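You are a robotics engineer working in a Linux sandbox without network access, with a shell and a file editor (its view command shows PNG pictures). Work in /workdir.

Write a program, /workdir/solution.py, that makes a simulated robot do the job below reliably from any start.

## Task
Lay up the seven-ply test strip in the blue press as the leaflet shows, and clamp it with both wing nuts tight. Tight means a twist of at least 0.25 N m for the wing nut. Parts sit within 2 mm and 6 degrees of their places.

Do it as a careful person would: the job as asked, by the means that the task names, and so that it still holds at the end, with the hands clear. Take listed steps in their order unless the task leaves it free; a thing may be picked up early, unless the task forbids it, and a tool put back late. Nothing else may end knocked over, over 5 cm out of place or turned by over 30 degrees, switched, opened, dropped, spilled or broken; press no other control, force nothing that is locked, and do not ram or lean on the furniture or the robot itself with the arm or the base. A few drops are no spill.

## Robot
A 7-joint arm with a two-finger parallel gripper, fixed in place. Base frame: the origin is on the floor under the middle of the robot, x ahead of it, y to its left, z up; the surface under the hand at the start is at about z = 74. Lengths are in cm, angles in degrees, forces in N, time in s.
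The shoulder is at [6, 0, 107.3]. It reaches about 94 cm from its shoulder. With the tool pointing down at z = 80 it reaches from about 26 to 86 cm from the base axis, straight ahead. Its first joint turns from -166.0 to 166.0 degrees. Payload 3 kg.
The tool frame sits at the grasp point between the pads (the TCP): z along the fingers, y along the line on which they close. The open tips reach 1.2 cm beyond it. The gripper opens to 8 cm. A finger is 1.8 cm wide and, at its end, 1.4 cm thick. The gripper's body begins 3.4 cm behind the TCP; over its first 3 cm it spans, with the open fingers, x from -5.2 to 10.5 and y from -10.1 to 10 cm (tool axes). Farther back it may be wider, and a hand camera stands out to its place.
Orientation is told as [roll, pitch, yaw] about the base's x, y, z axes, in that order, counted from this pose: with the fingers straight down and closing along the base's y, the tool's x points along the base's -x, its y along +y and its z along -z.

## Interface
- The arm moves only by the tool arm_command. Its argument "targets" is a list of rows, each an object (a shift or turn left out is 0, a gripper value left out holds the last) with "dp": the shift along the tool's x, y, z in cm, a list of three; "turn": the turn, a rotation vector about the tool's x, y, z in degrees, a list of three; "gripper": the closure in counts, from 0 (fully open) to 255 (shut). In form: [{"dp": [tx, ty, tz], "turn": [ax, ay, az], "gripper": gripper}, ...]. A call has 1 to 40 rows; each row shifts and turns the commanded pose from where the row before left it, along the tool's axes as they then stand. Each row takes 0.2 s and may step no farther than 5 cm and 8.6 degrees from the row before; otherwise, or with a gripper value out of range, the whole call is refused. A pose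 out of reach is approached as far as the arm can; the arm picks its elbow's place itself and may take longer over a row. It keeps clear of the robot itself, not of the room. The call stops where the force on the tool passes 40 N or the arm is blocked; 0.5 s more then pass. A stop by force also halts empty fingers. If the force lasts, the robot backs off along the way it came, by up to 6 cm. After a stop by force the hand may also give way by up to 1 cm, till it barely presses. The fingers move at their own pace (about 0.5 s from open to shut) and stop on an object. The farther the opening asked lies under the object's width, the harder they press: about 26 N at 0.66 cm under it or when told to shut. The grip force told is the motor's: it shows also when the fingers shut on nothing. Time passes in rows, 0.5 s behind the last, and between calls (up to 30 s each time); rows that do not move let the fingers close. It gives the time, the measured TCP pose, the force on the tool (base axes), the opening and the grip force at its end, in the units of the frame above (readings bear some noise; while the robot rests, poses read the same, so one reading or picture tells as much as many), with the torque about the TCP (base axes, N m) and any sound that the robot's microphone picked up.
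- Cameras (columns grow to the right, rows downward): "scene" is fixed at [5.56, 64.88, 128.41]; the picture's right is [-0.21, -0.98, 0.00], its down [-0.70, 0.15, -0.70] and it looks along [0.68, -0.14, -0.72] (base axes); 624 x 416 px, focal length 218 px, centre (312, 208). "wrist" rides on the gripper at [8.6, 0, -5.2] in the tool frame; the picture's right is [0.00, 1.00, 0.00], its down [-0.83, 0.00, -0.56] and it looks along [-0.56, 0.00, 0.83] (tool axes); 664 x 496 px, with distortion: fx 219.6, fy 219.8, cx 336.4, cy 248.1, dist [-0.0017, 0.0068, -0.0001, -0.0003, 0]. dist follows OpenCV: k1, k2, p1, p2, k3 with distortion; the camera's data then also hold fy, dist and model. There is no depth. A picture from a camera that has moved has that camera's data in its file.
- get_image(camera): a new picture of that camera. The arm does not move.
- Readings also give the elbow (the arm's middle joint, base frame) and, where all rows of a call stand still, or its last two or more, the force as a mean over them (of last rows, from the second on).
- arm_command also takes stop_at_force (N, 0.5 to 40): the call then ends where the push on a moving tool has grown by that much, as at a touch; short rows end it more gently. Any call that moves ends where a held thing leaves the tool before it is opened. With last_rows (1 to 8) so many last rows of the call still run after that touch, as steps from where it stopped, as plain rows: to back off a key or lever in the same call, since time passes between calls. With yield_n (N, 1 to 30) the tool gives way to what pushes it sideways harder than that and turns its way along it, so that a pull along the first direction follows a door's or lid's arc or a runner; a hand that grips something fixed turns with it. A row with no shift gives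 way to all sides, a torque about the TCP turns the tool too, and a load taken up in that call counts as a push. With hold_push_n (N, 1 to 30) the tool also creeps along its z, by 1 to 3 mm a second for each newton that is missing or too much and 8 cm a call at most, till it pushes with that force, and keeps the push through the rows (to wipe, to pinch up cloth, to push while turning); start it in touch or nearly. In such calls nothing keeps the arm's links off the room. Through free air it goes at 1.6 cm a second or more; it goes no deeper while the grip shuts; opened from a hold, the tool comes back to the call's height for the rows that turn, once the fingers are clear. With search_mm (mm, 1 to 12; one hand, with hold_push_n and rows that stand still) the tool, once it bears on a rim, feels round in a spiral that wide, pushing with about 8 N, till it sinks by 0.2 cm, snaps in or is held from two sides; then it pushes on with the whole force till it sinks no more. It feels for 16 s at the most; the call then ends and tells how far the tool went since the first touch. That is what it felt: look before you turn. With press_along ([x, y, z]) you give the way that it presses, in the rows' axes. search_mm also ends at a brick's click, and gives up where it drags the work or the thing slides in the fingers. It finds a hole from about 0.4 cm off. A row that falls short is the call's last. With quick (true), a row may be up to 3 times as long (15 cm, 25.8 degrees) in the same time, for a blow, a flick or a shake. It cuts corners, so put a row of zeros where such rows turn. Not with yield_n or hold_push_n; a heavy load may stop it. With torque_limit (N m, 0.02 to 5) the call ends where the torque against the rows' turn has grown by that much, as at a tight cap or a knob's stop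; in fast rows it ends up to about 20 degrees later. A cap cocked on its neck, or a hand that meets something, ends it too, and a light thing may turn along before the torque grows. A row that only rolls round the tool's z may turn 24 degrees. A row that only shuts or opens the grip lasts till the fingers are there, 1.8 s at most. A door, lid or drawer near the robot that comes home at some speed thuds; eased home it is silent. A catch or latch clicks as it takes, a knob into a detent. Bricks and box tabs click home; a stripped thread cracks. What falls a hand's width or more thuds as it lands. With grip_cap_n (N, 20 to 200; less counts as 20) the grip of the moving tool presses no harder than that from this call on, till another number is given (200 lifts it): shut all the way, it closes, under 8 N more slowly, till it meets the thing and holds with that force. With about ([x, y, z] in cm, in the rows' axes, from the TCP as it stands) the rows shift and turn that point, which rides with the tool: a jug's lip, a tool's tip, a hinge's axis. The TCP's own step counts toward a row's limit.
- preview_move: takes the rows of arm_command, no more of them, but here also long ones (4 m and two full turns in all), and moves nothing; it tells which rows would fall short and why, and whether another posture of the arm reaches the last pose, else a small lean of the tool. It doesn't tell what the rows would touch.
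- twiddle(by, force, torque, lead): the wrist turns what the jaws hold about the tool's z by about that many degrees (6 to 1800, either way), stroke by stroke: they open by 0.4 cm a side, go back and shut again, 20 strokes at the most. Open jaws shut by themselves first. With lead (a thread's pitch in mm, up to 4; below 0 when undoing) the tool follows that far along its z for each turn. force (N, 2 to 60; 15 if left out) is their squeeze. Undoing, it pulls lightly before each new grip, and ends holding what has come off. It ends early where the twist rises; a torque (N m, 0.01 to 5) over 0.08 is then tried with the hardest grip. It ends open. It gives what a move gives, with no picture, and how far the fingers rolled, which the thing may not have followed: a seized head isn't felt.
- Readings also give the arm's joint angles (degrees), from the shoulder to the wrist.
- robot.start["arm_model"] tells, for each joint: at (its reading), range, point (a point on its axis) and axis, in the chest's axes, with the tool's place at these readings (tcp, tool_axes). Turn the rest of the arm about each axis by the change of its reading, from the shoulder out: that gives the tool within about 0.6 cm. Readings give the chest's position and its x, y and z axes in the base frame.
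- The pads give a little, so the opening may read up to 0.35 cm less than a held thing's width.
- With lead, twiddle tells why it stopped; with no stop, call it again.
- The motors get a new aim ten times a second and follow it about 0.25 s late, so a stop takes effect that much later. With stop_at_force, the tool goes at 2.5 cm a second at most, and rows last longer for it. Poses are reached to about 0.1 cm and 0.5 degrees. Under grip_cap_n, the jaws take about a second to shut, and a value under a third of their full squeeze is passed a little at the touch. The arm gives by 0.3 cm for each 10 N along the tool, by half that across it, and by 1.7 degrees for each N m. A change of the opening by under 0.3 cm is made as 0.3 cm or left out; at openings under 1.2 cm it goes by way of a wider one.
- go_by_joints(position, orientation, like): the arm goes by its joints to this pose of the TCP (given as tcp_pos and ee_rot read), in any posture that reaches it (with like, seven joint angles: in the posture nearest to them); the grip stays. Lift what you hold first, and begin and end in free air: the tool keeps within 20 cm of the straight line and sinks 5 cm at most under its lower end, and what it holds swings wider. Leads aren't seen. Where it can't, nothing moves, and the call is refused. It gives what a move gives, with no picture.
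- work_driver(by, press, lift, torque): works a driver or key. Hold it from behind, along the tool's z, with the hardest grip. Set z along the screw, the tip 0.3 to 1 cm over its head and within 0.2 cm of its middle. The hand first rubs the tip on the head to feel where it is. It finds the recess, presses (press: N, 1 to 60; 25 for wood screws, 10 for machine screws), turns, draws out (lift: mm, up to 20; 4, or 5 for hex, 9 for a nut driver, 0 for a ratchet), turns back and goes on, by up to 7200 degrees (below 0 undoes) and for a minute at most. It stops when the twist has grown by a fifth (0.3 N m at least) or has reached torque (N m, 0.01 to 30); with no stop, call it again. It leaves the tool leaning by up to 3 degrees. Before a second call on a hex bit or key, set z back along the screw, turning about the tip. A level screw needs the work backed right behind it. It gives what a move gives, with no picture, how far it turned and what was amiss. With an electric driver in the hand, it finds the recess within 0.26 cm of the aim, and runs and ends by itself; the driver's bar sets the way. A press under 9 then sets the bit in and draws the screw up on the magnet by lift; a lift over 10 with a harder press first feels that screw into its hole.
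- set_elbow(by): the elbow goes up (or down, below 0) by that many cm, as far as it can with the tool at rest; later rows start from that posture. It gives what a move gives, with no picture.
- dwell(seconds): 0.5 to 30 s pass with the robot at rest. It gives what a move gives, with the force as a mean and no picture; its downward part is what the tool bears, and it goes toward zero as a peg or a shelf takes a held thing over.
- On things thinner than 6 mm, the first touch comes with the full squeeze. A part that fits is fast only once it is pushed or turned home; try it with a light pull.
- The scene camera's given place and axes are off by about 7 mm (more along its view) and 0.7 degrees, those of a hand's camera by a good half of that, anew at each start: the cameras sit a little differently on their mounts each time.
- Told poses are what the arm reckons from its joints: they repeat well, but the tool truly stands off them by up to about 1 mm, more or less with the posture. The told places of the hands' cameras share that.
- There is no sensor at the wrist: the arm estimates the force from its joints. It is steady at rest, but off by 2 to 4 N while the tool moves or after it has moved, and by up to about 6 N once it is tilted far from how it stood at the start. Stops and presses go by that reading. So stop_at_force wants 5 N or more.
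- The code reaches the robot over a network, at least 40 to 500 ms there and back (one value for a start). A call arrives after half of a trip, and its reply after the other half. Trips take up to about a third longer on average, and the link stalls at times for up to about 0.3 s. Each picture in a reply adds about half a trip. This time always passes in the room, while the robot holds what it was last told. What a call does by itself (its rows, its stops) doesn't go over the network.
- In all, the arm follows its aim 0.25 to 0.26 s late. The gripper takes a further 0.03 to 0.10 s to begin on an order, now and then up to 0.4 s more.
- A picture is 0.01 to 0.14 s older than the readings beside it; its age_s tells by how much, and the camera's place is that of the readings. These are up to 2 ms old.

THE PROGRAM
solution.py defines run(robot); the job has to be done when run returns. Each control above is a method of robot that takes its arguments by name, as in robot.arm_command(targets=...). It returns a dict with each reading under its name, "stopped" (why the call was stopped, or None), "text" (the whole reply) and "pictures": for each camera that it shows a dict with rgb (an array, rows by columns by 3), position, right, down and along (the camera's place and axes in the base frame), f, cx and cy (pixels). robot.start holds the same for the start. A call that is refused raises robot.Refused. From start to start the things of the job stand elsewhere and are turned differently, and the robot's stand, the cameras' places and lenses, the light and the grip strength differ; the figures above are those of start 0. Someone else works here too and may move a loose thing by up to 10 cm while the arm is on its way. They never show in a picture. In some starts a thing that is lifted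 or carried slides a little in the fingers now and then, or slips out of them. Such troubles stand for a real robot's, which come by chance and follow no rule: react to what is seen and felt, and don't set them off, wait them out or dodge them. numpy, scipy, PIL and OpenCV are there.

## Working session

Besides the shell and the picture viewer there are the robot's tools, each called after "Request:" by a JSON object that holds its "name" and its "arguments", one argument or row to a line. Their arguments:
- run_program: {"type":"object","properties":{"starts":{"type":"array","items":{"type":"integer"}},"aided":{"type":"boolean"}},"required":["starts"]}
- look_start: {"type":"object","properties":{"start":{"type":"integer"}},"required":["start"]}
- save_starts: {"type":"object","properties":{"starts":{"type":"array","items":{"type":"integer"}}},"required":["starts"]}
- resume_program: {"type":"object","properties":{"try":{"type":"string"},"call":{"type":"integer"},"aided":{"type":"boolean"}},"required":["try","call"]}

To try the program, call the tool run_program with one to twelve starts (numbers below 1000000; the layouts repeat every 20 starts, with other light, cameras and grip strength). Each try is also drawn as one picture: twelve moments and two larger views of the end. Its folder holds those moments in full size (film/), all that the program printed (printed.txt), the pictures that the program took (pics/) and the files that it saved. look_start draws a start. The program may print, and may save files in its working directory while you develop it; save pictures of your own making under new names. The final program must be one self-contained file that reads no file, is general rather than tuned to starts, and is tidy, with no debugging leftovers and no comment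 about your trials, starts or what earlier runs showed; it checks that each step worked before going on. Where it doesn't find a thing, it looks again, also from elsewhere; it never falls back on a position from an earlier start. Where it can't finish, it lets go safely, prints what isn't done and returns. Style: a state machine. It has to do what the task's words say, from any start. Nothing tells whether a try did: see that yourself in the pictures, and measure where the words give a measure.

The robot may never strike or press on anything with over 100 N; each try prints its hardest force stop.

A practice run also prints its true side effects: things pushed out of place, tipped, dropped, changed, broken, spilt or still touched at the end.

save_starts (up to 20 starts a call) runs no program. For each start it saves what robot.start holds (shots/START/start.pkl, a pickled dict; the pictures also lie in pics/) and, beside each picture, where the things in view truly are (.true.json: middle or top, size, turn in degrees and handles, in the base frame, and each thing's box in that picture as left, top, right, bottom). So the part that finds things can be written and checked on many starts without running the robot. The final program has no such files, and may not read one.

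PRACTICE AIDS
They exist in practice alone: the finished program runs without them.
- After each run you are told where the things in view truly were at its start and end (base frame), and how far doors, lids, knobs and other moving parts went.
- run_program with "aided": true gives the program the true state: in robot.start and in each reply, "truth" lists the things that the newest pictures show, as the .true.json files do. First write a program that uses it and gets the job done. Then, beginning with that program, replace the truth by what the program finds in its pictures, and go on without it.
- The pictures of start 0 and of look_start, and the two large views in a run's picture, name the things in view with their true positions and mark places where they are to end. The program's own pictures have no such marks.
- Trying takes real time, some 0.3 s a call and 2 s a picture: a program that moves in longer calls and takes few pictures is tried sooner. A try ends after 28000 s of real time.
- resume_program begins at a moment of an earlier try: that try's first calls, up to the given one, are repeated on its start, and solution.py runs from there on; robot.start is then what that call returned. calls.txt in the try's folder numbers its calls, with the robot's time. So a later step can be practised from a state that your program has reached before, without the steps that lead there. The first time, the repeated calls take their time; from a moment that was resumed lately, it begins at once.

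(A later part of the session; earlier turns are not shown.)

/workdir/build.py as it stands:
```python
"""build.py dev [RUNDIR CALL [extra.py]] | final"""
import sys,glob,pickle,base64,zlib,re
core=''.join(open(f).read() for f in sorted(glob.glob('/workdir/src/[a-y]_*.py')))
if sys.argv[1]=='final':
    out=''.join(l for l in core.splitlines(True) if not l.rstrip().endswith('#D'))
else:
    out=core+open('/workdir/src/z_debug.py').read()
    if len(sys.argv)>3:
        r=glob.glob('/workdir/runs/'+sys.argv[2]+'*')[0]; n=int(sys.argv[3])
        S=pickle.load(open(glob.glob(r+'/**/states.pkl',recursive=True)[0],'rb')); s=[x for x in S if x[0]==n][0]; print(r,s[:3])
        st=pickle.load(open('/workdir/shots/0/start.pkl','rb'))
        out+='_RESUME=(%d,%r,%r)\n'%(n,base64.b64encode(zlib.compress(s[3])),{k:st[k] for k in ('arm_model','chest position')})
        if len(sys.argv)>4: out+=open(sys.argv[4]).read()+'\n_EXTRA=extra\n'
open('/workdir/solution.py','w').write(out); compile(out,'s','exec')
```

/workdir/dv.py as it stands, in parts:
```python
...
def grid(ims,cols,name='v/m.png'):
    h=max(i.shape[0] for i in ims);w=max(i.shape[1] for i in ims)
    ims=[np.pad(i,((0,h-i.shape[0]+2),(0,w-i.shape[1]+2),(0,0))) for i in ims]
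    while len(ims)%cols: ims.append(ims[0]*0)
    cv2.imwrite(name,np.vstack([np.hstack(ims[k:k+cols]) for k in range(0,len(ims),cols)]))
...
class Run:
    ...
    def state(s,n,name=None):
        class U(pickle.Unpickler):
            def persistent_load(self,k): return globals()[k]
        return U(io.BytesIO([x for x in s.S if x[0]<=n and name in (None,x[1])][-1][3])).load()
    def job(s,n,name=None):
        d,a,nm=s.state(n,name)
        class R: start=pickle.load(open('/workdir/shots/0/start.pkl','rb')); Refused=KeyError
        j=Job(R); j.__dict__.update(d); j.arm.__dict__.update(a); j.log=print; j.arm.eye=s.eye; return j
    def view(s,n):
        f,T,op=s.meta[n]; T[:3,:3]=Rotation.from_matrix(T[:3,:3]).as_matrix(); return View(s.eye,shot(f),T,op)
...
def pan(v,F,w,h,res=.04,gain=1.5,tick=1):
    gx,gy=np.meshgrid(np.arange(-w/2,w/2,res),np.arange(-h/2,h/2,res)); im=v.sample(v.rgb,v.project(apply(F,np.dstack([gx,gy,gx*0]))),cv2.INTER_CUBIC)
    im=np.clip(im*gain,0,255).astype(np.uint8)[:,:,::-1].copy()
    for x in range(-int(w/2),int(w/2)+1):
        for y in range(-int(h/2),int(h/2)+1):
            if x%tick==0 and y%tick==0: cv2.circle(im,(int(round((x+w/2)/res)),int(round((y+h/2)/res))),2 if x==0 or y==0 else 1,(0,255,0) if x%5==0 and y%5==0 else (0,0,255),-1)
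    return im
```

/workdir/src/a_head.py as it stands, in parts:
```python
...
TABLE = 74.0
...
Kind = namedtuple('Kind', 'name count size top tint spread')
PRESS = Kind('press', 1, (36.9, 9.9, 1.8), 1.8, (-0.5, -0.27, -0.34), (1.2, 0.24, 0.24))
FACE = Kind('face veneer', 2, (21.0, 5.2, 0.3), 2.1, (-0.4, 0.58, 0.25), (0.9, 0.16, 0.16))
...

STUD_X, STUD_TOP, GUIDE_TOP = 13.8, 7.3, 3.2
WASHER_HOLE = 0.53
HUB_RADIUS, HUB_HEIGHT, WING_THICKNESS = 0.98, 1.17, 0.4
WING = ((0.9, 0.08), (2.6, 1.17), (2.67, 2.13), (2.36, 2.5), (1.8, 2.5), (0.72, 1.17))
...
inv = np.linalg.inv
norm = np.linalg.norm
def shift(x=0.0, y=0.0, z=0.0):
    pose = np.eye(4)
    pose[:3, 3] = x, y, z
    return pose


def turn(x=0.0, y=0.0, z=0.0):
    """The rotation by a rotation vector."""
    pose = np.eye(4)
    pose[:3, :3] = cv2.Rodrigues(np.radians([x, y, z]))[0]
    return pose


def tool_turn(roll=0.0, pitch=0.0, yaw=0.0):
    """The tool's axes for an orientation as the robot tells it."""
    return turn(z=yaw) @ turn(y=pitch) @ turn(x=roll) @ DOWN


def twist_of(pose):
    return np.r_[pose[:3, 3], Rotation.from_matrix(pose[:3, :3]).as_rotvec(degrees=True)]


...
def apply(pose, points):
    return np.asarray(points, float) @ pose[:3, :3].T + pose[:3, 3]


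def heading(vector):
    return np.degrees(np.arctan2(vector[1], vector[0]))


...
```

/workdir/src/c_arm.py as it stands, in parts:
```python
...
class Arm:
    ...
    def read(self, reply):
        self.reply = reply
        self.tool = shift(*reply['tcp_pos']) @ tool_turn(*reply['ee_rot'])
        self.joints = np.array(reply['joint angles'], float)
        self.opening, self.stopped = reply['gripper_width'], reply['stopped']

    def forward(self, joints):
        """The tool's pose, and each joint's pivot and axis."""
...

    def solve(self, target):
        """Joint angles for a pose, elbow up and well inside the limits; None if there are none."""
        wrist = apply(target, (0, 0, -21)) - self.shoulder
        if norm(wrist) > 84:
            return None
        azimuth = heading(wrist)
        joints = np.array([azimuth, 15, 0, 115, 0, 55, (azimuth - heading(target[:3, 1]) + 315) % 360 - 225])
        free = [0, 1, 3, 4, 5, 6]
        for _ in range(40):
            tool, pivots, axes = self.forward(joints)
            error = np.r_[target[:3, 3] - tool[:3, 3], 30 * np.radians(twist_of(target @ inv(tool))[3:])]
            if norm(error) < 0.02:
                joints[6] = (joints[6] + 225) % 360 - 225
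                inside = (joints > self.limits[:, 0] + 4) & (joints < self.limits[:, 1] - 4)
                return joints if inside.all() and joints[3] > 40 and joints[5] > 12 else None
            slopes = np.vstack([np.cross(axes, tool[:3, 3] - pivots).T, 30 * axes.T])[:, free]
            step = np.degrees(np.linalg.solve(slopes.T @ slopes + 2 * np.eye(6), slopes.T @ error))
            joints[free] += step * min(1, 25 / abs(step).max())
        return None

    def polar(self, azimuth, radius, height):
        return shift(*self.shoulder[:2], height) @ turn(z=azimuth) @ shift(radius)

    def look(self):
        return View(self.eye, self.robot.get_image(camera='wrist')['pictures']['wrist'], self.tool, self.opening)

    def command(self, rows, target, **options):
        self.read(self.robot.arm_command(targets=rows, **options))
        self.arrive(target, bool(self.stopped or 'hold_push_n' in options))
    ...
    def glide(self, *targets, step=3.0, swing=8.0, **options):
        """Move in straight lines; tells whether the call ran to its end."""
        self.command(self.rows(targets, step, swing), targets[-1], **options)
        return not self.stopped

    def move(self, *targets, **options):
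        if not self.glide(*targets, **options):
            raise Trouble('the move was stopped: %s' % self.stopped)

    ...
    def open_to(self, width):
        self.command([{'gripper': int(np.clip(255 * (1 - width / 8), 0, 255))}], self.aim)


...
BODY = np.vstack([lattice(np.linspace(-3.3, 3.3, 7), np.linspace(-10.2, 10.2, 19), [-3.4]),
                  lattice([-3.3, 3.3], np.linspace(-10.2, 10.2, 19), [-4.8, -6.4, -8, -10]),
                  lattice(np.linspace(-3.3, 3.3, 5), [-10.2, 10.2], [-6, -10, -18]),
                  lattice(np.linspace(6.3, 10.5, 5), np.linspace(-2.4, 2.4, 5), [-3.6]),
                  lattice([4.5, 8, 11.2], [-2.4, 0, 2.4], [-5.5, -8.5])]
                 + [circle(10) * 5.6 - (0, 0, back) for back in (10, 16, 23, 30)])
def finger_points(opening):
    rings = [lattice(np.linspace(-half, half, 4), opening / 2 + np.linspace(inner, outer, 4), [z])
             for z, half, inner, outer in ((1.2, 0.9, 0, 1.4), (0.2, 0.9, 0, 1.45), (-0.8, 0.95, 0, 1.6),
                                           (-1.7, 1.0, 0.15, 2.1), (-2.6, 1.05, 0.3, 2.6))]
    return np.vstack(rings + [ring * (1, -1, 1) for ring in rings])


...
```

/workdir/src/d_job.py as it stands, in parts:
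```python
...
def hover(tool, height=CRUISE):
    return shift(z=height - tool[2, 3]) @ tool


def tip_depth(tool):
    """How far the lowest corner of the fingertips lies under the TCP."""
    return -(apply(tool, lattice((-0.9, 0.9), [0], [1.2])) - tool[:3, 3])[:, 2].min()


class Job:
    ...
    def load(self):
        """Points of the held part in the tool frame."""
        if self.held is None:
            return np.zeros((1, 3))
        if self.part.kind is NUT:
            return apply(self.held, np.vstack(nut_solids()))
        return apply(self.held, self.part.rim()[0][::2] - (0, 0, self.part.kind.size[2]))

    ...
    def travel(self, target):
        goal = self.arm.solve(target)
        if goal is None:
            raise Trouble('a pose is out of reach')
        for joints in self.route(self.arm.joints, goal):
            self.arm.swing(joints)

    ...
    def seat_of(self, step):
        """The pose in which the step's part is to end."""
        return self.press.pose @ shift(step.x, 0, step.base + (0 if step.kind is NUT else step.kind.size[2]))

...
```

```bash
cd /workdir && python - <<'E'
import re
p='src/a_head.py'; s=open(p).read()
s=s.replace("PRESS = Kind('press', 1, (36.9, 9.9, 1.8), 1.8,","PRESS = Kind('press', 1, (37.0, 10.0, 1.6), 1.6,")
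s=s.replace("STUD_X, STUD_TOP, GUIDE_TOP = 13.8, 7.3, 3.2\nWASHER_HOLE = 0.53\n","STUD_X, STUD_TOP, GUIDE_TOP = 13.8, 7.6, 3.25\n")
open(p,'w').write(s)
p='src/c_arm.py'; s=open(p).read()
s=s.replace(" and joints[5] > 12 else None"," else None")
open(p,'w').write(s)
E
python - <<'E'
from dv import *
r=Run('007_start5'); j=r.job(334,'choose')
seat,press=pickle.load(open('seat5.pkl','rb'))
print(twist_of(seat),twist_of(press),twist_of(j.press.pose))
for t in j.things: print(t.kind.name,twist_of(t.pose))
d=r.state(60)[0]
for t in d['things']: print(t.kind.name,twist_of(t.pose))
print(twist_of(j.leaflet.pose)); print(j.arm.joints, j.arm.pivots, j.arm.shoulder)
for yaw,pitch in product((0,90,-90,180),(-70,-50,-30,25)):
    T=shift(38,10,76.5)@tool_turn(0,pitch,yaw); q=j.arm.solve(T)
    print(yaw,pitch,q, None if q is None else j.arm.forward(q)[1][[3,4,6],2])
E
```

```text
[ 0.12  0.14  0.19 -0.38 -0.06 -0.21] [53.43  9.09 75.61  0.31  0.27 90.11] [53.41  9.08 75.8   0.    0.   90.09]
nut board [61.91 48.27 74.86 -0.01  0.02 86.88]
washer [62.33 58.82 76.29  0.   -0.    0.  ]
wing nut [  64.95   17.81   75.15   20.83 -117.85 -116.6 ]
wing nut [ 76.01  37.85  75.17  71.32 -58.35 -59.62]
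crossband [42.35 48.61 76.59  0.02  0.02 92.11]
crossband [34.3  39.05 76.53  0.    0.   90.54]
crossband [34.08 48.37 76.62  0.04  0.02 91.78]
crossband [50.61 48.85 76.55 -0.   -0.01 89.98]
crossband [50.88 39.69 76.54 -0.03  0.01 93.44]
crossband [42.06 57.77 76.57  0.    0.   94.15]
crossband [42.62 39.44 76.57 -0.    0.05 91.8 ]
crossband [50.35 58.05 76.52 -0.   -0.02 89.27]
crossband [33.82 57.51 76.59  0.04  0.03 89.38]
face veneer [ 57.24 -27.68  76.44   0.11  -0.07 106.61]
core veneer [ 49.48 -30.25  76.44   0.11   0.   107.63]
core veneer [ 65.1  -25.54  76.52   0.1   -0.11 106.64]
clamp beam [43.32  8.6  77.31 -0.03 -0.04 92.09]
pressure plate [33.98  3.06 75.27  0.02 -0.07 81.76]
nut board [61.91 48.27 74.86 -0.01  0.02 86.88]
washer [62.04 53.01 76.36  0.   -0.    0.  ]
washer [62.33 58.82 76.29  0.   -0.    0.  ]
wing nut [  64.95   17.81   75.15   20.83 -117.85 -116.6 ]
wing nut [ 76.01  37.85  75.17  71.32 -58.35 -59.62]
[74.05 11.05 74.18 -0.03  0.06 80.07]
[ 25.6  14.3   0.3 132.5  -0.3  33.2 -34.2] [[  6.     0.   107.3 ]
 [  6.     0.   107.3 ]
 [ -9.05   0.08 135.09]
 [ -1.8    0.04 139.02]
 [ 35.98  -0.15 128.27]
 [ 35.98  -0.15 128.27]
 [ 44.76  -0.21 117.56]] [  6.    0.  107.3]
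0 -70 [  36.61   29.23    0.    167.72 -145.7    83.84 -169.91] [130.86  91.72  79.92]
0 -50 [  24.94   16.77    0.    165.05 -155.68   51.65 -179.01] [135.18  96.54  82.92]
0 -30 [  16.99   15.76    0.    155.44 -156.76   21.73 -186.92] [135.48  98.79  85.16]
0 25 [ 15.6   18.34   0.   149.29  10.88  37.06   5.49] [134.71  98.96  85.57]
90 -70 [ -11.45   31.2     0.    147.61   78.13   70.25 -178.76] [130.06  91.84  79.91]
90 -50 [  -0.46   20.84    0.    153.57   84.87   50.28 -172.72] [133.9   96.48  82.92]
90 -30 [  13.25   15.87    0.    155.83   88.65   29.14 -163.23] [135.45  98.63  85.16]
90 25 [ 20.89  16.37   0.   154.1  -52.9   29.67 -18.2 ] [135.3   98.79  85.57]
-90 -70 [  40.75   36.14    0.    133.14  -46.9    77.16 -188.3 ] [127.96  91.76  79.92]
-90 -50 [  33.85   25.02    0.    143.67  -49.44   56.86 -191.21] [132.45  96.41  82.92]
-90 -30 [  23.84   17.45    0.    152.36  -52.38   35.24 -196.31] [134.98  98.64  85.16]
-90 25 [ 16.8   15.6    0.   155.96  88.28  23.89  20.31] [135.52  98.75  85.57]
180 -70 [  10.98   43.39    0.    115.29   10.31   90.96 -176.03] [124.6   91.82  79.91]
180 -50 [  12.5    30.62    0.    130.81   10.28   68.22 -175.74] [130.3   96.52  82.92]
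180 -30 [  14.86   20.3     0.    145.74   10.71   43.63 -174.86] [134.08  98.8   85.16]
180 25 None None
```

```bash
cd /workdir && python - <<'E'
import pickle,numpy as np
seat,press=pickle.load(open('seat5.pkl','rb'))
open('fix5.py','w').write('''
def fix5(job):
    job.arm.eye.seat=np.array(%r)
    p=np.array(%r)
    job.press.pose=shift(*p[:2,3],TABLE+PRESS.top)@turn(z=heading(p[:3,0]))
    for t,s in zip(job.laid,job.steps): t.pose=job.seat_of(s)
'''%(seat.tolist(),press.tolist()))
E
cat fix5.py > x1.py; cat >> x1.py <<'E'
def extra(job):
    fix5(job); arm=job.arm
    arm.open_to(0)
    for pitch in (0,25,35,-45,-55,-65):
        T=shift(36,0,84)@tool_turn(0,pitch,-90)
        job.travel(T)
        arm.move(hover(T,79.5))
        arm.glide(hover(T,74.3),step=0.3,stop_at_force=7)
        arm.read(job.robot.dwell(seconds=0.5))
        job.log('TOUCH',pitch,arm.tool[2,3]-TABLE,'tips',tip_depth(T),'body',-(apply(T,BODY)-T[:3,3])[:,2].min(),arm.joints)
        if pitch in(35,-55,-65): job.robot.get_image(camera='scene')
        arm.move(T)
E
python build.py dev 007_start5 334 x1.py
```

```text
/workdir/runs/007_start5 (334, 'choose', 16)
```

Request:
{"name": "resume_program", "arguments": {
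  "try": "007_start5",
  "call": 334
}}

```text
start 5: the program ran to its end; ended at 448 s after 1 calls; force stops 0; side effects: none; picture: runs/008_start5/film.png
truly, at the start (base frame, cm): face veneer middle [41.6, -32.9, 75.9], turned -74.0 degrees; crossband middle [33.8, 57.6, 76.0], turned -91.0 degrees; crossband middle [34.1, 48.4, 76.0], turned -89.0 degrees; crossband middle [34.3, 39.2, 76.0], turned -90.0 degrees; core veneer middle [49.4, -30.4, 75.9], turned -72.0 degrees; crossband middle [42.1, 57.8, 76.0], turned -86.0 degrees; crossband middle [42.4, 48.6, 76.0], turned -88.0 degrees; crossband middle [42.6, 39.4, 76.0], turned -88.0 degrees; core veneer middle [65.1, -25.7, 75.9], turned -73.0 degrees; crossband middle [50.4, 58.0, 76.0], turned -91.0 degrees; crossband middle [50.7, 48.8, 76.0], turned -90.0 degrees; crossband middle [50.9, 39.6, 76.0], turned -87.0 degrees; face veneer middle [57.2, -27.8, 75.9], turned -73.0 degrees; pressure plate middle [34.0, 3.0, 74.5], turned -98.0 degrees; clamp beam middle [43.3, 8.5, 75.5], turned -88.0 degrees; thick washer middle [62.4, 58.7, 75.8], turned -93.0 degrees
truly, at the end (base frame, cm): crossband middle [53.5, 16.1, 76.3], turned -90.0 degrees; core veneer middle [53.5, 8.9, 76.6], turned -90.0 degrees; crossband middle [53.5, 8.9, 77.5], turned -90.0 degrees; core veneer middle [53.5, 9.0, 77.2], turned -90.0 degrees; crossband middle [53.5, 16.1, 77.5], turned -90.0 degrees; crossband middle [53.5, 16.1, 76.9], turned -90.0 degrees; face veneer middle [53.5, 8.9, 77.9], turned -90.0 degrees; pressure plate middle [53.4, 9.0, 78.5], turned -90.0 degrees; clamp beam middle [53.4, 9.1, 80.5], turned -90.0 degrees; thick washer middle [62.4, 58.7, 75.8], turned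 -93.0 degrees; thick washer middle [53.5, 22.9, 82.2], turned -111.0 degrees; wing nut middle [64.5, 18.9, 75.0], turned -160.0 degrees; wing nut middle [74.7, 37.5, 75.0], turned -75.0 degrees; nut board middle [61.9, 48.8, 74.8], turned -93.0 degrees; wide stick board middle [42.4, 48.6, 74.9], turned -88.0 degrees; leaflet middle [83.7, 9.9, 87.3], turned -99.0 degrees
EXC Trouble('a pose is out of reach') laid 16 t 448.1
```

```bash
cd /workdir && python - <<'E'
from dv import *
r=Run('007_start5'); j=r.job(334,'choose')
print(j.arm.limits.tolist(), j.arm.rest)
for yaw,pitch in product((-90,90),(0,25,35,-45,-55,-65)):
    T=shift(36,0,84)@tool_turn(0,pitch,yaw); q=j.arm.solve(T); print(yaw,pitch,q)
E
```

```text
[[-164.0, 164.0], [-99.0, 99.0], [-164.0, 164.0], [6.0, 174.0], [-164.0, 164.0], [-33.0, 179.0], [-209.0, 119.0]] [ -0.29 -28.44   0.   146.44  -0.1   62.1   -0.44]
-90 0 None
-90 25 [ -5.32  -5.94   0.   167.52  52.46  32.06  36.34]
-90 35 [-11.87  -2.97   0.   164.6   56.61  42.25  27.3 ]
-90 -45 [  18.18    1.43    0.    161.37  -58.01   52.39 -200.76]
-90 -55 [  23.68    7.      0.    157.72  -58.02   62.19 -195.82]
-90 -65 [  28.23   13.41    0.    153.69  -57.32   71.57 -191.96]
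90 0 None
90 25 [  5.33  -5.94   0.   167.52 -52.46  32.06 -36.32]
90 35 [ 11.88  -2.96   0.   164.6  -56.61  42.25 -27.28]
90 -45 [ -18.17    1.45    0.    161.34   58.01   52.4  -159.21]
90 -55 [ -23.67    7.02    0.    157.69   58.02   62.2  -164.15]
90 -65 [ -28.22   13.42    0.    153.66   57.32   71.58 -168.01]
```

```bash
cd /workdir && python - <<'E'
p='src/c_arm.py'; s=open(p).read()
a=s.index("    def solve(self"); b=s.index("    def polar(")
s=s[:a]+'''    def solve(self, target):
        """Joint angles for a pose, elbow up and well inside the limits; None if there are none."""
        wrist = apply(target, (0, 0, -21)) - self.shoulder
        if norm(wrist) > 84:
            return None
        azimuth = heading(wrist)
        spin = azimuth - heading(target[:3, 1]) + 90
        joints = self.converge(target, (azimuth, 15, 0, 115, 0, 55, spin), locked=2)
        for side in (1, -1) if norm(wrist) < 36 else ():
            if joints is None:
                joints = self.converge(target, (azimuth + 40 * side, 20, -60 * side, 167, 40 * side, 25, spin), locked=3)
        return joints

    def converge(self, target, guess, locked):
        joints, free = np.array(guess, float), np.arange(7) != locked
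        for _ in range(40):
            tool, pivots, axes = self.forward(joints)
            error = np.r_[target[:3, 3] - tool[:3, 3], 30 * np.radians(twist_of(target @ inv(tool))[3:])]
            if norm(error) < 0.02:
                joints[6] = (joints[6] + 225) % 360 - 225
                inside = (joints > self.limits[:, 0] + 4) & (joints < self.limits[:, 1] - 4)
                return joints if inside.all() and joints[3] > 40 and pivots[3, 2] > TABLE + 35 else None
            slopes = np.vstack([np.cross(axes, tool[:3, 3] - pivots).T, 30 * axes.T])[:, free]
            step = np.degrees(np.linalg.solve(slopes.T @ slopes + 2 * np.eye(6), slopes.T @ error))
            joints[free] += step * min(1, 25 / abs(step).max())
        return None

'''+s[b:]
open(p,'w').write(s)
E
python - <<'E'
from dv import *
r=Run('007_start5'); j=r.job(334,'choose')
for x,z,yaw in product((38,36,33,30,27),(76,87.6),(90,0)):
    T=shift(x,0,z)@tool_turn(0,0,yaw); q=j.arm.solve(T); print(x,z,yaw,q,None if q is None else j.arm.forward(q)[1][3])
E
```

```text
38 76 90 [ -0.01  15.98   0.   166.51  -0.02  -2.49 -89.99] [ 22.63   0.   135.41]
38 76 0 [ -0.    15.98   0.   166.53  -0.02  -2.51   0.02] [ 22.63   0.   135.41]
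38 87.6 90 [ 124.78   28.76 -111.87  167.     50.22   35.51 -124.17] [  5.14  14.64 136.49]
38 87.6 0 [ 124.71   28.88 -111.76  167.     50.38   35.61  -34.27] [  5.12  14.7  136.45]
36 76 90 [ -0.02  15.14   0.   169.68  -0.04  -4.81 -89.97] [ 22.21  -0.   135.66]
36 76 0 [ -0.01  15.13   0.   169.7   -0.05  -4.83   0.04] [ 22.21  -0.   135.66]
36 87.6 90 [ 116.51   64.28  -96.95  167.     77.14   66.54 -139.39] [  0.8   28.74 121.92]
36 87.6 0 [116.46  64.91 -96.81 167.    77.45  67.12 -49.5 ] [  0.76  28.9  121.59]
33 76 90 [  -9.89   17.65   25.44  167.     68.15   -8.06 -143.46] [ 23.04   0.63 135.16]
33 76 0 [ -9.96  17.66  25.52 167.    68.23  -8.08 -53.53] [ 23.05   0.62 135.16]
33 87.6 90 None None
33 87.6 0 None None
30 76 90 [  78.44   26.44  -50.39  167.    102.37   20.56 -161.99] [ 15.98  17.12 133.26]
30 76 0 [ 78.26  26.34 -50.24 167.   102.39  20.44 -72.06] [ 16.02  17.07 133.29]
30 87.6 90 None None
30 87.6 0 None None
27 76 90 [  45.86   17.11  -21.28  167.    116.08    6.82 -180.79] [ 19.74   9.86 135.25]
27 76 0 [ 45.79  17.1  -21.22 167.   116.14   6.81 -90.87] [ 19.74   9.85 135.25]
27 87.6 90 None None
27 87.6 0 None None
```

```bash
cd /workdir && python - <<'E'
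p='src/c_arm.py'; s=open(p).read()
a=s.index("    def solve(self"); b=s.index("    def polar(")
s=s[:a]+'''    def solve(self, target):
        """Joint angles for a pose, elbow up and inside the limits; None if there are none."""
        wrist = apply(target, (0, 0, -21)) - self.shoulder
        if norm(wrist) > 84:
            return None
        azimuth = heading(wrist)
        joints = np.array([azimuth, 15, 0, 115, 0, 55, azimuth - heading(target[:3, 1]) + 90])
        free = [0, 1, 3, 4, 5, 6]
        for _ in range(40):
            tool, pivots, axes = self.forward(joints)
            error = np.r_[target[:3, 3] - tool[:3, 3], 30 * np.radians(twist_of(target @ inv(tool))[3:])]
            if norm(error) < 0.02:
                joints[6] = (joints[6] + 225) % 360 - 225
                inside = (joints > self.limits[:, 0] + 2.5) & (joints < self.limits[:, 1] - 2.5)
                return joints if inside.all() and joints[3] > 40 else None
            slopes = np.vstack([np.cross(axes, tool[:3, 3] - pivots).T, 30 * axes.T])[:, free]
            step = np.degrees(np.linalg.solve(slopes.T @ slopes + 2 * np.eye(6), slopes.T @ error))
            joints[free] += step * min(1, 25 / abs(step).max())
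        return None

'''+s[b:]
open(p,'w').write(s)
E
sed -i 's/for pitch in (0,25,35,-45,-55,-65)/for pitch in (25,35,-45,-55,-65)/; s/shift(36,0,84)/shift(36.5,0,84)/' x1.py; python build.py dev 007_start5 334 x1.py
```

```text
/workdir/runs/007_start5 (334, 'choose', 16)
```

Request:
{"name": "resume_program", "arguments": {
  "try": "007_start5",
  "call": 334
}}

```text
start 5: the program ran to its end; ended at 489 s after 25 calls; force stops 1, the hardest at 40 N; side effects: none; picture: runs/009_start5/film.png
truly, at the start (base frame, cm): face veneer middle [41.6, -32.9, 75.9], turned -74.0 degrees; crossband middle [33.8, 57.6, 76.0], turned -91.0 degrees; crossband middle [34.1, 48.4, 76.0], turned -89.0 degrees; crossband middle [34.3, 39.2, 76.0], turned -90.0 degrees; core veneer middle [49.4, -30.4, 75.9], turned -72.0 degrees; crossband middle [42.1, 57.8, 76.0], turned -86.0 degrees; crossband middle [42.4, 48.6, 76.0], turned -88.0 degrees; crossband middle [42.6, 39.4, 76.0], turned -88.0 degrees; core veneer middle [65.1, -25.7, 75.9], turned -73.0 degrees; crossband middle [50.4, 58.0, 76.0], turned -91.0 degrees; crossband middle [50.7, 48.8, 76.0], turned -90.0 degrees; crossband middle [50.9, 39.6, 76.0], turned -87.0 degrees; face veneer middle [57.2, -27.8, 75.9], turned -73.0 degrees; pressure plate middle [34.0, 3.0, 74.5], turned -98.0 degrees; clamp beam middle [43.3, 8.5, 75.5], turned -88.0 degrees; thick washer middle [62.4, 58.7, 75.8], turned -93.0 degrees
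truly, at the end (base frame, cm): pressure plate middle [53.4, 9.0, 78.5], turned -90.0 degrees; clamp beam middle [53.4, 9.1, 80.5], turned -90.0 degrees; thick washer middle [62.4, 58.7, 75.8], turned -93.0 degrees; thick washer middle [53.5, 22.9, 82.2], turned -111.0 degrees; wing nut middle [64.5, 18.9, 75.0], turned -160.0 degrees; wing nut middle [74.7, 37.5, 75.0], turned -75.0 degrees; long stick board middle [53.3, -29.3, 74.9], turned -73.0 degrees
EXC Trouble('the move was stopped: stopped in row 2: the force on the tool passed its limit at 40 N (the readings are from after the stop); the commanded pose is now the measured one') laid 16 t 489.3
```

```bash
cd /workdir && cut -c1-200 runs/009_start5/log.txt | tail -50
```

```text
   #335 arm t=448 p=[53.29, 22.9, 87.57] r=[-0.1, 0.0, 60.3] F=[-1.4, -0.5, 1.9] T=[0.08, -0.27, -0.27] w=0.00 g=29  mean force: [-1.42, -0.49, 1.74] | joints allow a turn about the tool's z of: [160.
   #336 go_ t=451 p=[36.43, -0.05, 83.96] r=[0.3, 25.1, -90.0] F=[0.3, 0.4, 1.4] T=[0.14, 0.01, 0.08] w=0.00 g=29  
   #337 arm t=452 p=[36.4, -0.04, 79.55] r=[-0.1, 25.1, -90.0] F=[0.0, 1.1, 1.3] T=[0.05, -0.11, 0.02] w=0.00 g=29  joints allow a turn about the tool's z of: [90.0, -230.0]
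   #338 arm t=456 p=[36.44, 0.06, 75.51] r=[-0.2, 25.1, -90.0] F=[-0.2, 1.2, -0.1] T=[0.01, -0.17, -0.16] w=0.00 g=29 STOP stopped in row 16: the force on the tool changed by as much as was asked; the
   #339 dwe t=457 p=[36.45, 0.06, 75.49] r=[-0.1, 25.1, -90.0] F=[-0.2, 1.4, 0.0] T=[-0.01, -0.16, -0.16] w=0.00 g=28  mean force: [-0.32, 1.17, 0.14]
  TOUCH 25 1.4899999999999949 tips 1.467925780010603 body -1.6868062121803007 [ -3.3  16.3   1.3 158.4  76.3  25.5  12.8]
   #340 arm t=459 p=[36.57, -0.04, 83.93] r=[0.1, 24.8, -90.1] F=[-1.7, 0.4, 1.2] T=[0.02, -0.38, -0.21] w=0.00 g=28  joints allow a turn about the tool's z of: [80.0, -240.0]
   #341 go_ t=460 p=[36.53, -0.03, 83.98] r=[0.2, 35.0, -90.0] F=[-0.4, 1.4, 2.3] T=[-0.05, -0.18, -0.02] w=0.00 g=28  
   #342 arm t=461 p=[36.48, 0.0, 79.54] r=[0.3, 35.0, -89.9] F=[0.2, -1.3, 2.1] T=[0.24, -0.12, -0.1] w=0.00 g=29  joints allow a turn about the tool's z of: [100.0, -220.0]
   #343 arm t=465 p=[36.55, -0.06, 75.51] r=[0.1, 35.0, -90.0] F=[0.1, -1.8, 6.1] T=[0.16, -0.04, -0.07] w=0.00 g=29 STOP stopped in row 16: the force on the tool changed by as much as was asked; the 
   #344 dwe t=466 p=[36.55, -0.05, 75.51] r=[0.2, 34.9, -90.0] F=[0.7, -0.8, 1.9] T=[0.17, -0.01, -0.1] w=0.00 g=29  mean force: [0.67, -0.88, 2.2]
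  TOUCH 35 1.5100000000000051 tips 1.4992012458627357 body -0.8923147106241203 [-11.7  17.8   2.2 156.6  72.8  35.6   9.4]
   #345 pic
   #346 arm t=468 p=[36.43, 0.12, 84.03] r=[0.2, 34.8, -90.0] F=[-0.6, 1.4, 1.2] T=[0.07, -0.29, -0.23] w=0.00 g=29  joints allow a turn about the tool's z of: [90.0, -230.0]
   #347 go_ t=474 p=[36.54, -0.02, 83.99] r=[-0.2, -44.9, -89.9] F=[-2.0, -1.2, -1.8] T=[-0.19, -0.4, 0.35] w=0.00 g=29  
   #348 arm t=475 p=[36.56, -0.03, 79.49] r=[-0.1, -45.0, -90.1] F=[-0.9, 0.3, -2.0] T=[-0.24, -0.38, 0.49] w=0.00 g=28  joints allow a turn about the tool's z of: [310.0, -10.0]
   #349 arm t=478 p=[36.58, 0.04, 77.22] r=[-0.1, -44.6, -89.9] F=[-3.6, -0.3, -1.4] T=[-0.22, -0.61, 0.41] w=0.00 g=29 STOP stopped in row 10: the force on the tool changed by as much as was asked; t
   #350 dwe t=479 p=[36.58, 0.04, 77.23] r=[-0.1, -44.9, -89.9] F=[-3.9, -0.4, -1.5] T=[-0.2, -0.62, 0.46] w=0.00 g=29  mean force: [-3.95, -0.37, -1.31]
  TOUCH -45 3.230000000000004 tips 1.4849242404917504 body 4.879036790187172 [   4.9   17.6   10.7  155.2  -69.3   50.3 -188.5]
   #351 arm t=480 p=[36.41, 0.0, 83.98] r=[-0.1, -45.3, -89.8] F=[-3.6, -0.4, -1.4] T=[-0.14, -0.43, 0.41] w=0.00 g=29  joints allow a turn about the tool's z of: [310.0, 0.0]
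   #352 go_ t=482 p=[36.52, 0.05, 84.01] r=[0.5, -55.0, -90.4] F=[-2.6, 0.4, -3.1] T=[-0.39, -0.47, 0.52] w=0.00 g=29  
   #353 arm t=483 p=[36.55, 0.04, 79.45] r=[0.4, -55.1, -90.4] F=[-2.1, -0.7, -1.4] T=[-0.05, -0.44, 0.65] w=0.00 g=29  joints allow a turn about the tool's z of: [310.0, -20.0]
   #354 arm t=484 p=[36.56, 0.02, 78.99] r=[0.4, -54.8, -90.3] F=[-2.0, -0.2, -1.9] T=[-0.17, -0.51, 0.43] w=0.00 g=29 STOP stopped in row 4: the force on the tool changed by as much as was asked; the
   #355 dwe t=486 p=[36.56, 0.02, 78.99] r=[0.4, -55.0, -90.3] F=[-2.2, -0.1, -1.9] T=[-0.17, -0.51, 0.45] w=0.00 g=29  mean force: [-2.08, -0.12, -1.93]
  TOUCH -55 4.989999999999995 tips 1.4255285634813504 body 6.536221294170645 [  22.1   18.2    0.2  153.4  -62.8   58.6 -188.9]
   #356 pic
   #357 arm t=487 p=[36.53, 0.04, 83.96] r=[-0.6, -54.9, -89.4] F=[-1.8, -1.3, -2.1] T=[-0.21, -0.31, 0.32] w=0.00 g=28  joints allow a turn about the tool's z of: [310.0, -10.0]
   #358 go_ t=488 p=[36.49, -0.02, 84.07] r=[0.5, -65.1, -90.7] F=[-2.2, -0.6, -2.1] T=[-0.09, -0.4, 0.53] w=0.00 g=29  
   #359 arm t=489 p=[36.53, -0.02, 80.9] r=[0.0, -64.6, -90.2] F=[-2.3, 0.5, -1.3] T=[-0.08, -0.31, 0.49] w=0.00 g=0 STOP stopped in row 2: the force on the tool passed its limit at 40 N (the readings
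Traceback (most recent call last):
  File "solution.py", line 1060, in run
    if _EXTRA: _EXTRA(job)
               ~~~~~~^^^^^
  File "solution.py", line 1079, in extra
    arm.move(hover(T,79.5))
    ~~~~~~~~^^^^^^^^^^^^^^^
  File "solution.py", line 526, in move
    raise Trouble('the move was stopped: %s' % self.stopped)
<run_path>.Trouble: the move was stopped: stopped in row 2: the force on the tool passed its limit at 40 N (the readings are from after the stop); the commanded pose is now the measured one
```

```bash
cd /workdir && cat fix5.py > x1.py; cat >> x1.py <<'E'
def extra(job):
    fix5(job); arm=job.arm
    arm.open_to(0)
    for pitch,roll,yaw in ((45,0,90),(55,0,90),(65,0,90),(75,0,90),(-33,0,-90),(-39,0,-90),(0,24,-90),(0,32,-90),(0,-32,-90),(0,-40,-90)):
        T=shift(37.5 if roll==0 else 35,-14*(roll!=0)+2,82)@tool_turn(roll,pitch,yaw+90*(roll!=0))
        if roll: T=shift(0,0,0)@T
        try: job.travel(T)
        except Trouble as e: job.log('skip',pitch,roll,e); continue
        arm.glide(hover(T,74.3),step=0.3,stop_at_force=7)
        arm.read(job.robot.dwell(seconds=0.5))
        job.log('TOUCH',pitch,roll,round(arm.tool[2,3]-TABLE,2),'tips',-(apply(T,finger_points(0))-T[:3,3])[:,2].min(),'body',-(apply(T,BODY)-T[:3,3])[:,2].min(),arm.joints)
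        if pitch in(65,): job.robot.get_image(camera='scene')
        arm.move(T)
E
python build.py dev 007_start5 334 x1.py
```

```text
/workdir/runs/007_start5 (334, 'choose', 16)
```

Request:
{"name": "resume_program", "arguments": {
  "try": "007_start5",
  "call": 334
}}

```text
start 5: the program ran to its end; ended at 547 s after 44 calls; force stops 1, the hardest at 40 N; side effects: none; picture: runs/010_start5/film.png
truly, at the start (base frame, cm): face veneer middle [41.6, -32.9, 75.9], turned -74.0 degrees; crossband middle [33.8, 57.6, 76.0], turned -91.0 degrees; crossband middle [34.1, 48.4, 76.0], turned -89.0 degrees; crossband middle [34.3, 39.2, 76.0], turned -90.0 degrees; core veneer middle [49.4, -30.4, 75.9], turned -72.0 degrees; crossband middle [42.1, 57.8, 76.0], turned -86.0 degrees; crossband middle [42.4, 48.6, 76.0], turned -88.0 degrees; crossband middle [42.6, 39.4, 76.0], turned -88.0 degrees; core veneer middle [65.1, -25.7, 75.9], turned -73.0 degrees; crossband middle [50.4, 58.0, 76.0], turned -91.0 degrees; crossband middle [50.7, 48.8, 76.0], turned -90.0 degrees; crossband middle [50.9, 39.6, 76.0], turned -87.0 degrees; face veneer middle [57.2, -27.8, 75.9], turned -73.0 degrees; pressure plate middle [34.0, 3.0, 74.5], turned -98.0 degrees; clamp beam middle [43.3, 8.5, 75.5], turned -88.0 degrees; thick washer middle [62.4, 58.7, 75.8], turned -93.0 degrees
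truly, at the end (base frame, cm): pressure plate middle [53.4, 9.0, 78.5], turned -90.0 degrees; clamp beam middle [53.4, 9.1, 80.5], turned -90.0 degrees; thick washer middle [62.4, 58.7, 75.8], turned -93.0 degrees; thick washer middle [53.5, 22.9, 82.2], turned -111.0 degrees; wing nut middle [64.5, 18.9, 75.0], turned -160.0 degrees; wing nut middle [74.7, 37.5, 75.0], turned -75.0 degrees; long stick board middle [53.4, -29.3, 74.9], turned -74.0 degrees
laid 16 t 547.0
```

```bash
cd /workdir && grep -E "TOUCH|skip|Error|Trouble" runs/010_start5/log.txt | cut -c1-200; ls runs/010_start5/pics
```

```text
  TOUCH 45 0 1.51 tips 1.4849242404917504 body -0.07071067811865817 [ 21.3  21.9  -2.1 151.7 -64.4  46.6  -8.9]
  TOUCH 55 0 1.66 tips 1.4255285634813504 body 0.7530418625601101 [ 24.3  26.2   0.1 147.8 -61.9  57.6  -6.5]
  TOUCH 65 0 2.78 tips 1.322818922421817 body 1.5539136073025617 [ 29.4  29.4  -0.6 144.4 -58.4  67.7  -6.1]
  TOUCH 75 0 3.87 tips 1.1799160977831917 body 2.8209941761935795 [ 32.6  33.7   0.  140.4 -56.3  78.4  -5. ]
  TOUCH -33 0 1.5 tips 1.4965798130480295 body 2.6994958230542636 [  14.8   18.2   -3.3  155.2  -68.4   33.7 -191.8]
  TOUCH -39 0 2.14 tips 1.4989635056932116 body 3.810138644778192 [  16.2   18.4   -0.5  154.1  -66.1   41.2 -191. ]
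  TOUCH 0 24 1.65 tips 1.6656858494772422 body 1.0426592033883253 [-19.5  16.9  -5.  156.2  55.3  28.6 -78.5]
  TOUCH 0 32 2.58 tips 1.7595446853141965 body 2.5218129682468486 [-31.1  16.5   0.8 154.3  48.8  36.9 -76.7]
  TOUCH 0 -32 1.92 tips 1.7595446853141965 body 2.5218129682468486 [-14.   15.9  -2.8 158.4 -97.2  29.8  78.7]
  TOUCH 0 -40 3.16 tips 1.8191559853039223 body 3.951882512198182 [-11.1  14.1  -0.5 159.7 -93.9  38.1  79.8]
376_wrist.json
376_wrist.png
391_scene.json
391_scene.png
```

```bash
cd /workdir && grep -B2 -A2 -E "passed its limit" runs/010_start5/log.txt | cut -c1-260; python -c "
import cv2
im=cv2.imread('runs/010_start5/pics/391_scene.png'); cv2.imwrite('v/m.png',cv2.resize(im[100:416,150:560],None,fx=3,fy=3,interpolation=cv2.INTER_CUBIC))"
```

```text
   #374 arm t=539 p=[35.03, -12.03, 81.96] r=[-32.1, -0.3, -0.3] F=[-1.3, -0.4, -3.8] T=[-0.31, -0.29, 0.11] w=0.00 g=28  joints allow a turn about the tool's z of: [50.0, -270.0]
   #375 go_ t=540 p=[35.03, -11.98, 81.95] r=[-40.0, 0.0, 0.2] F=[-3.9, -0.3, -2.2] T=[-0.14, -0.43, 0.35] w=0.00 g=29  
   #376 arm t=545 p=[35.01, -11.99, 77.14] r=[-38.9, 0.2, 0.2] F=[-2.8, 0.8, -0.7] T=[-0.18, -0.45, 0.45] w=0.00 g=0 STOP stopped in row 19: the force on the tool passed its limit at 40 N (the readings are from after the stop); the commanded pose is now the me
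   #377 dwe t=546 p=[35.03, -11.97, 77.16] r=[-39.0, 0.1, 0.3] F=[-2.4, 0.8, -1.0] T=[-0.21, -0.42, 0.41] w=0.00 g=0  mean force: [-2.43, 0.81, -1.06] | stops so far: 1, the hardest at 40 N
  TOUCH 0 -40 3.16 tips 1.8191559853039223 body 3.951882512198182 [-11.1  14.1  -0.5 159.7 -93.9  38.1  79.8]
```

View /workdir/v/m.png

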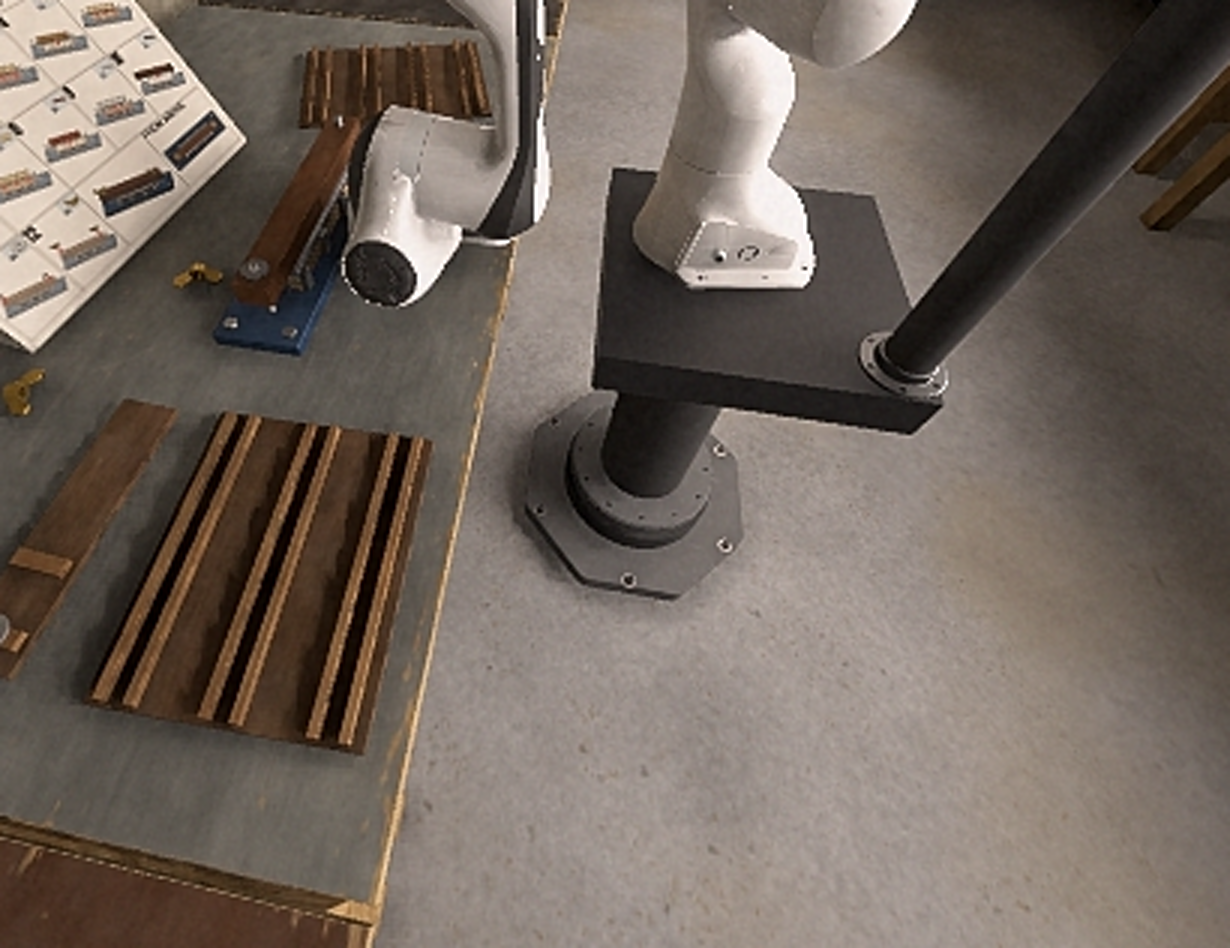

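```bash
cd /workdir && python - <<'E'
from dv import *
import json
r=Run('007_start5'); seat,press=pickle.load(open('seat5.pkl','rb')); r.eye.seat=seat
print({k:m[1][:3,3].round(0).tolist() for k,m in r.meta.items() if k<30 or k>200})
zs=set()
for s in range(20):
    for f in glob.glob('shots/%d/pics/*.true.json'%s):
        for t in json.load(open(f))['things']:
            if 'board' in t['name'] or 'plate' in t['name'] or 'leaf' in t['name']: zs.add((t['name'],tuple(t['size']),tuple(t['foot_top_z'])))
print(sorted(zs))
E
```

```text
{3: [51.0, -32.0, 103.0], 5: [61.0, -6.0, 103.0], 7: [57.0, 21.0, 103.0], 9: [40.0, 43.0, 103.0], 11: [16.0, 54.0, 103.0], 13: [53.0, 0.0, 88.0], 15: [53.0, 16.0, 93.0], 17: [55.0, -0.0, 95.0], 19: [55.0, 18.0, 95.0], 21: [53.0, 18.0, 88.0], 23: [53.0, 2.0, 93.0], 25: [41.0, -31.0, 88.0], 28: [41.0, -31.0, 81.0], 202: [53.0, 8.0, 88.0], 204: [51.0, 49.0, 88.0], 207: [51.0, 49.0, 81.0], 210: [51.0, 49.0, 77.0], 213: [53.0, 16.0, 88.0], 215: [53.0, 16.0, 81.0], 221: [53.0, 16.0, 88.0], 223: [42.0, 58.0, 88.0], 226: [42.0, 58.0, 81.0], 229: [42.0, 58.0, 77.0], 232: [53.0, 9.0, 88.0], 234: [53.0, 9.0, 81.0], 240: [53.0, 9.0, 88.0], 242: [50.0, 58.0, 88.0], 245: [50.0, 58.0, 81.0], 248: [50.0, 58.0, 77.0], 251: [53.0, 2.0, 88.0], 253: [53.0, 2.0, 81.0], 259: [53.0, 2.0, 88.0], 261: [57.0, -26.0, 88.0], 264: [57.0, -26.0, 81.0], 267: [57.0, -26.0, 77.0], 270: [53.0, 10.0, 88.0], 272: [53.0, 10.0, 81.0], 276: [53.0, 10.0, 88.0], 278: [35.0, 8.0, 88.0], 281: [35.0, 8.0, 79.0], 284: [35.0, 8.0, 76.0], 287: [54.0, 15.0, 88.0], 289: [53.0, 15.0, 81.0], 294: [53.0, 15.0, 88.0], 296: [43.0, 4.0, 88.0], 299: [44.0, 4.0, 81.0], 302: [44.0, 4.0, 77.0], 305: [53.0, 4.0, 88.0], 307: [53.0, 4.0, 87.0], 316: [53.0, 4.0, 88.0], 318: [62.0, 53.0, 88.0], 321: [62.0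, 53.0, 81.0], 324: [62.0, 53.0, 77.0], 327: [53.0, 23.0, 88.0], 329: [53.0, 23.0, 85.0], 334: [53.0, 23.0, 88.0], 336: [62.0, 59.0, 88.0], 339: [62.0, 59.0, 81.0]}
[('pressure plate', (21.0, 5.2, 1.0), (74.0, 75.0))]
```

```bash
cd /workdir && python - <<'E'
from dv import *
r=Run('007_start5'); seat,press=pickle.load(open('seat5.pkl','rb')); r.eye.seat=seat
ims=[pan(r.view(242),shift(42.4,48.6,74.8)@turn(z=-88),32,30,.05,1.8),pan(r.view(261),shift(53.3,-29.3,74.8)@turn(z=-73),30,38,.05,1.8),pan(r.view(318),shift(61.9,48.8,74.8)@turn(z=-93),28,10,.05,1.8)]
grid([np.vstack([ims[0],np.pad(ims[2],((0,0),(0,80),(0,0)))]),ims[1]],2)
E
```

```text
(no output)
```

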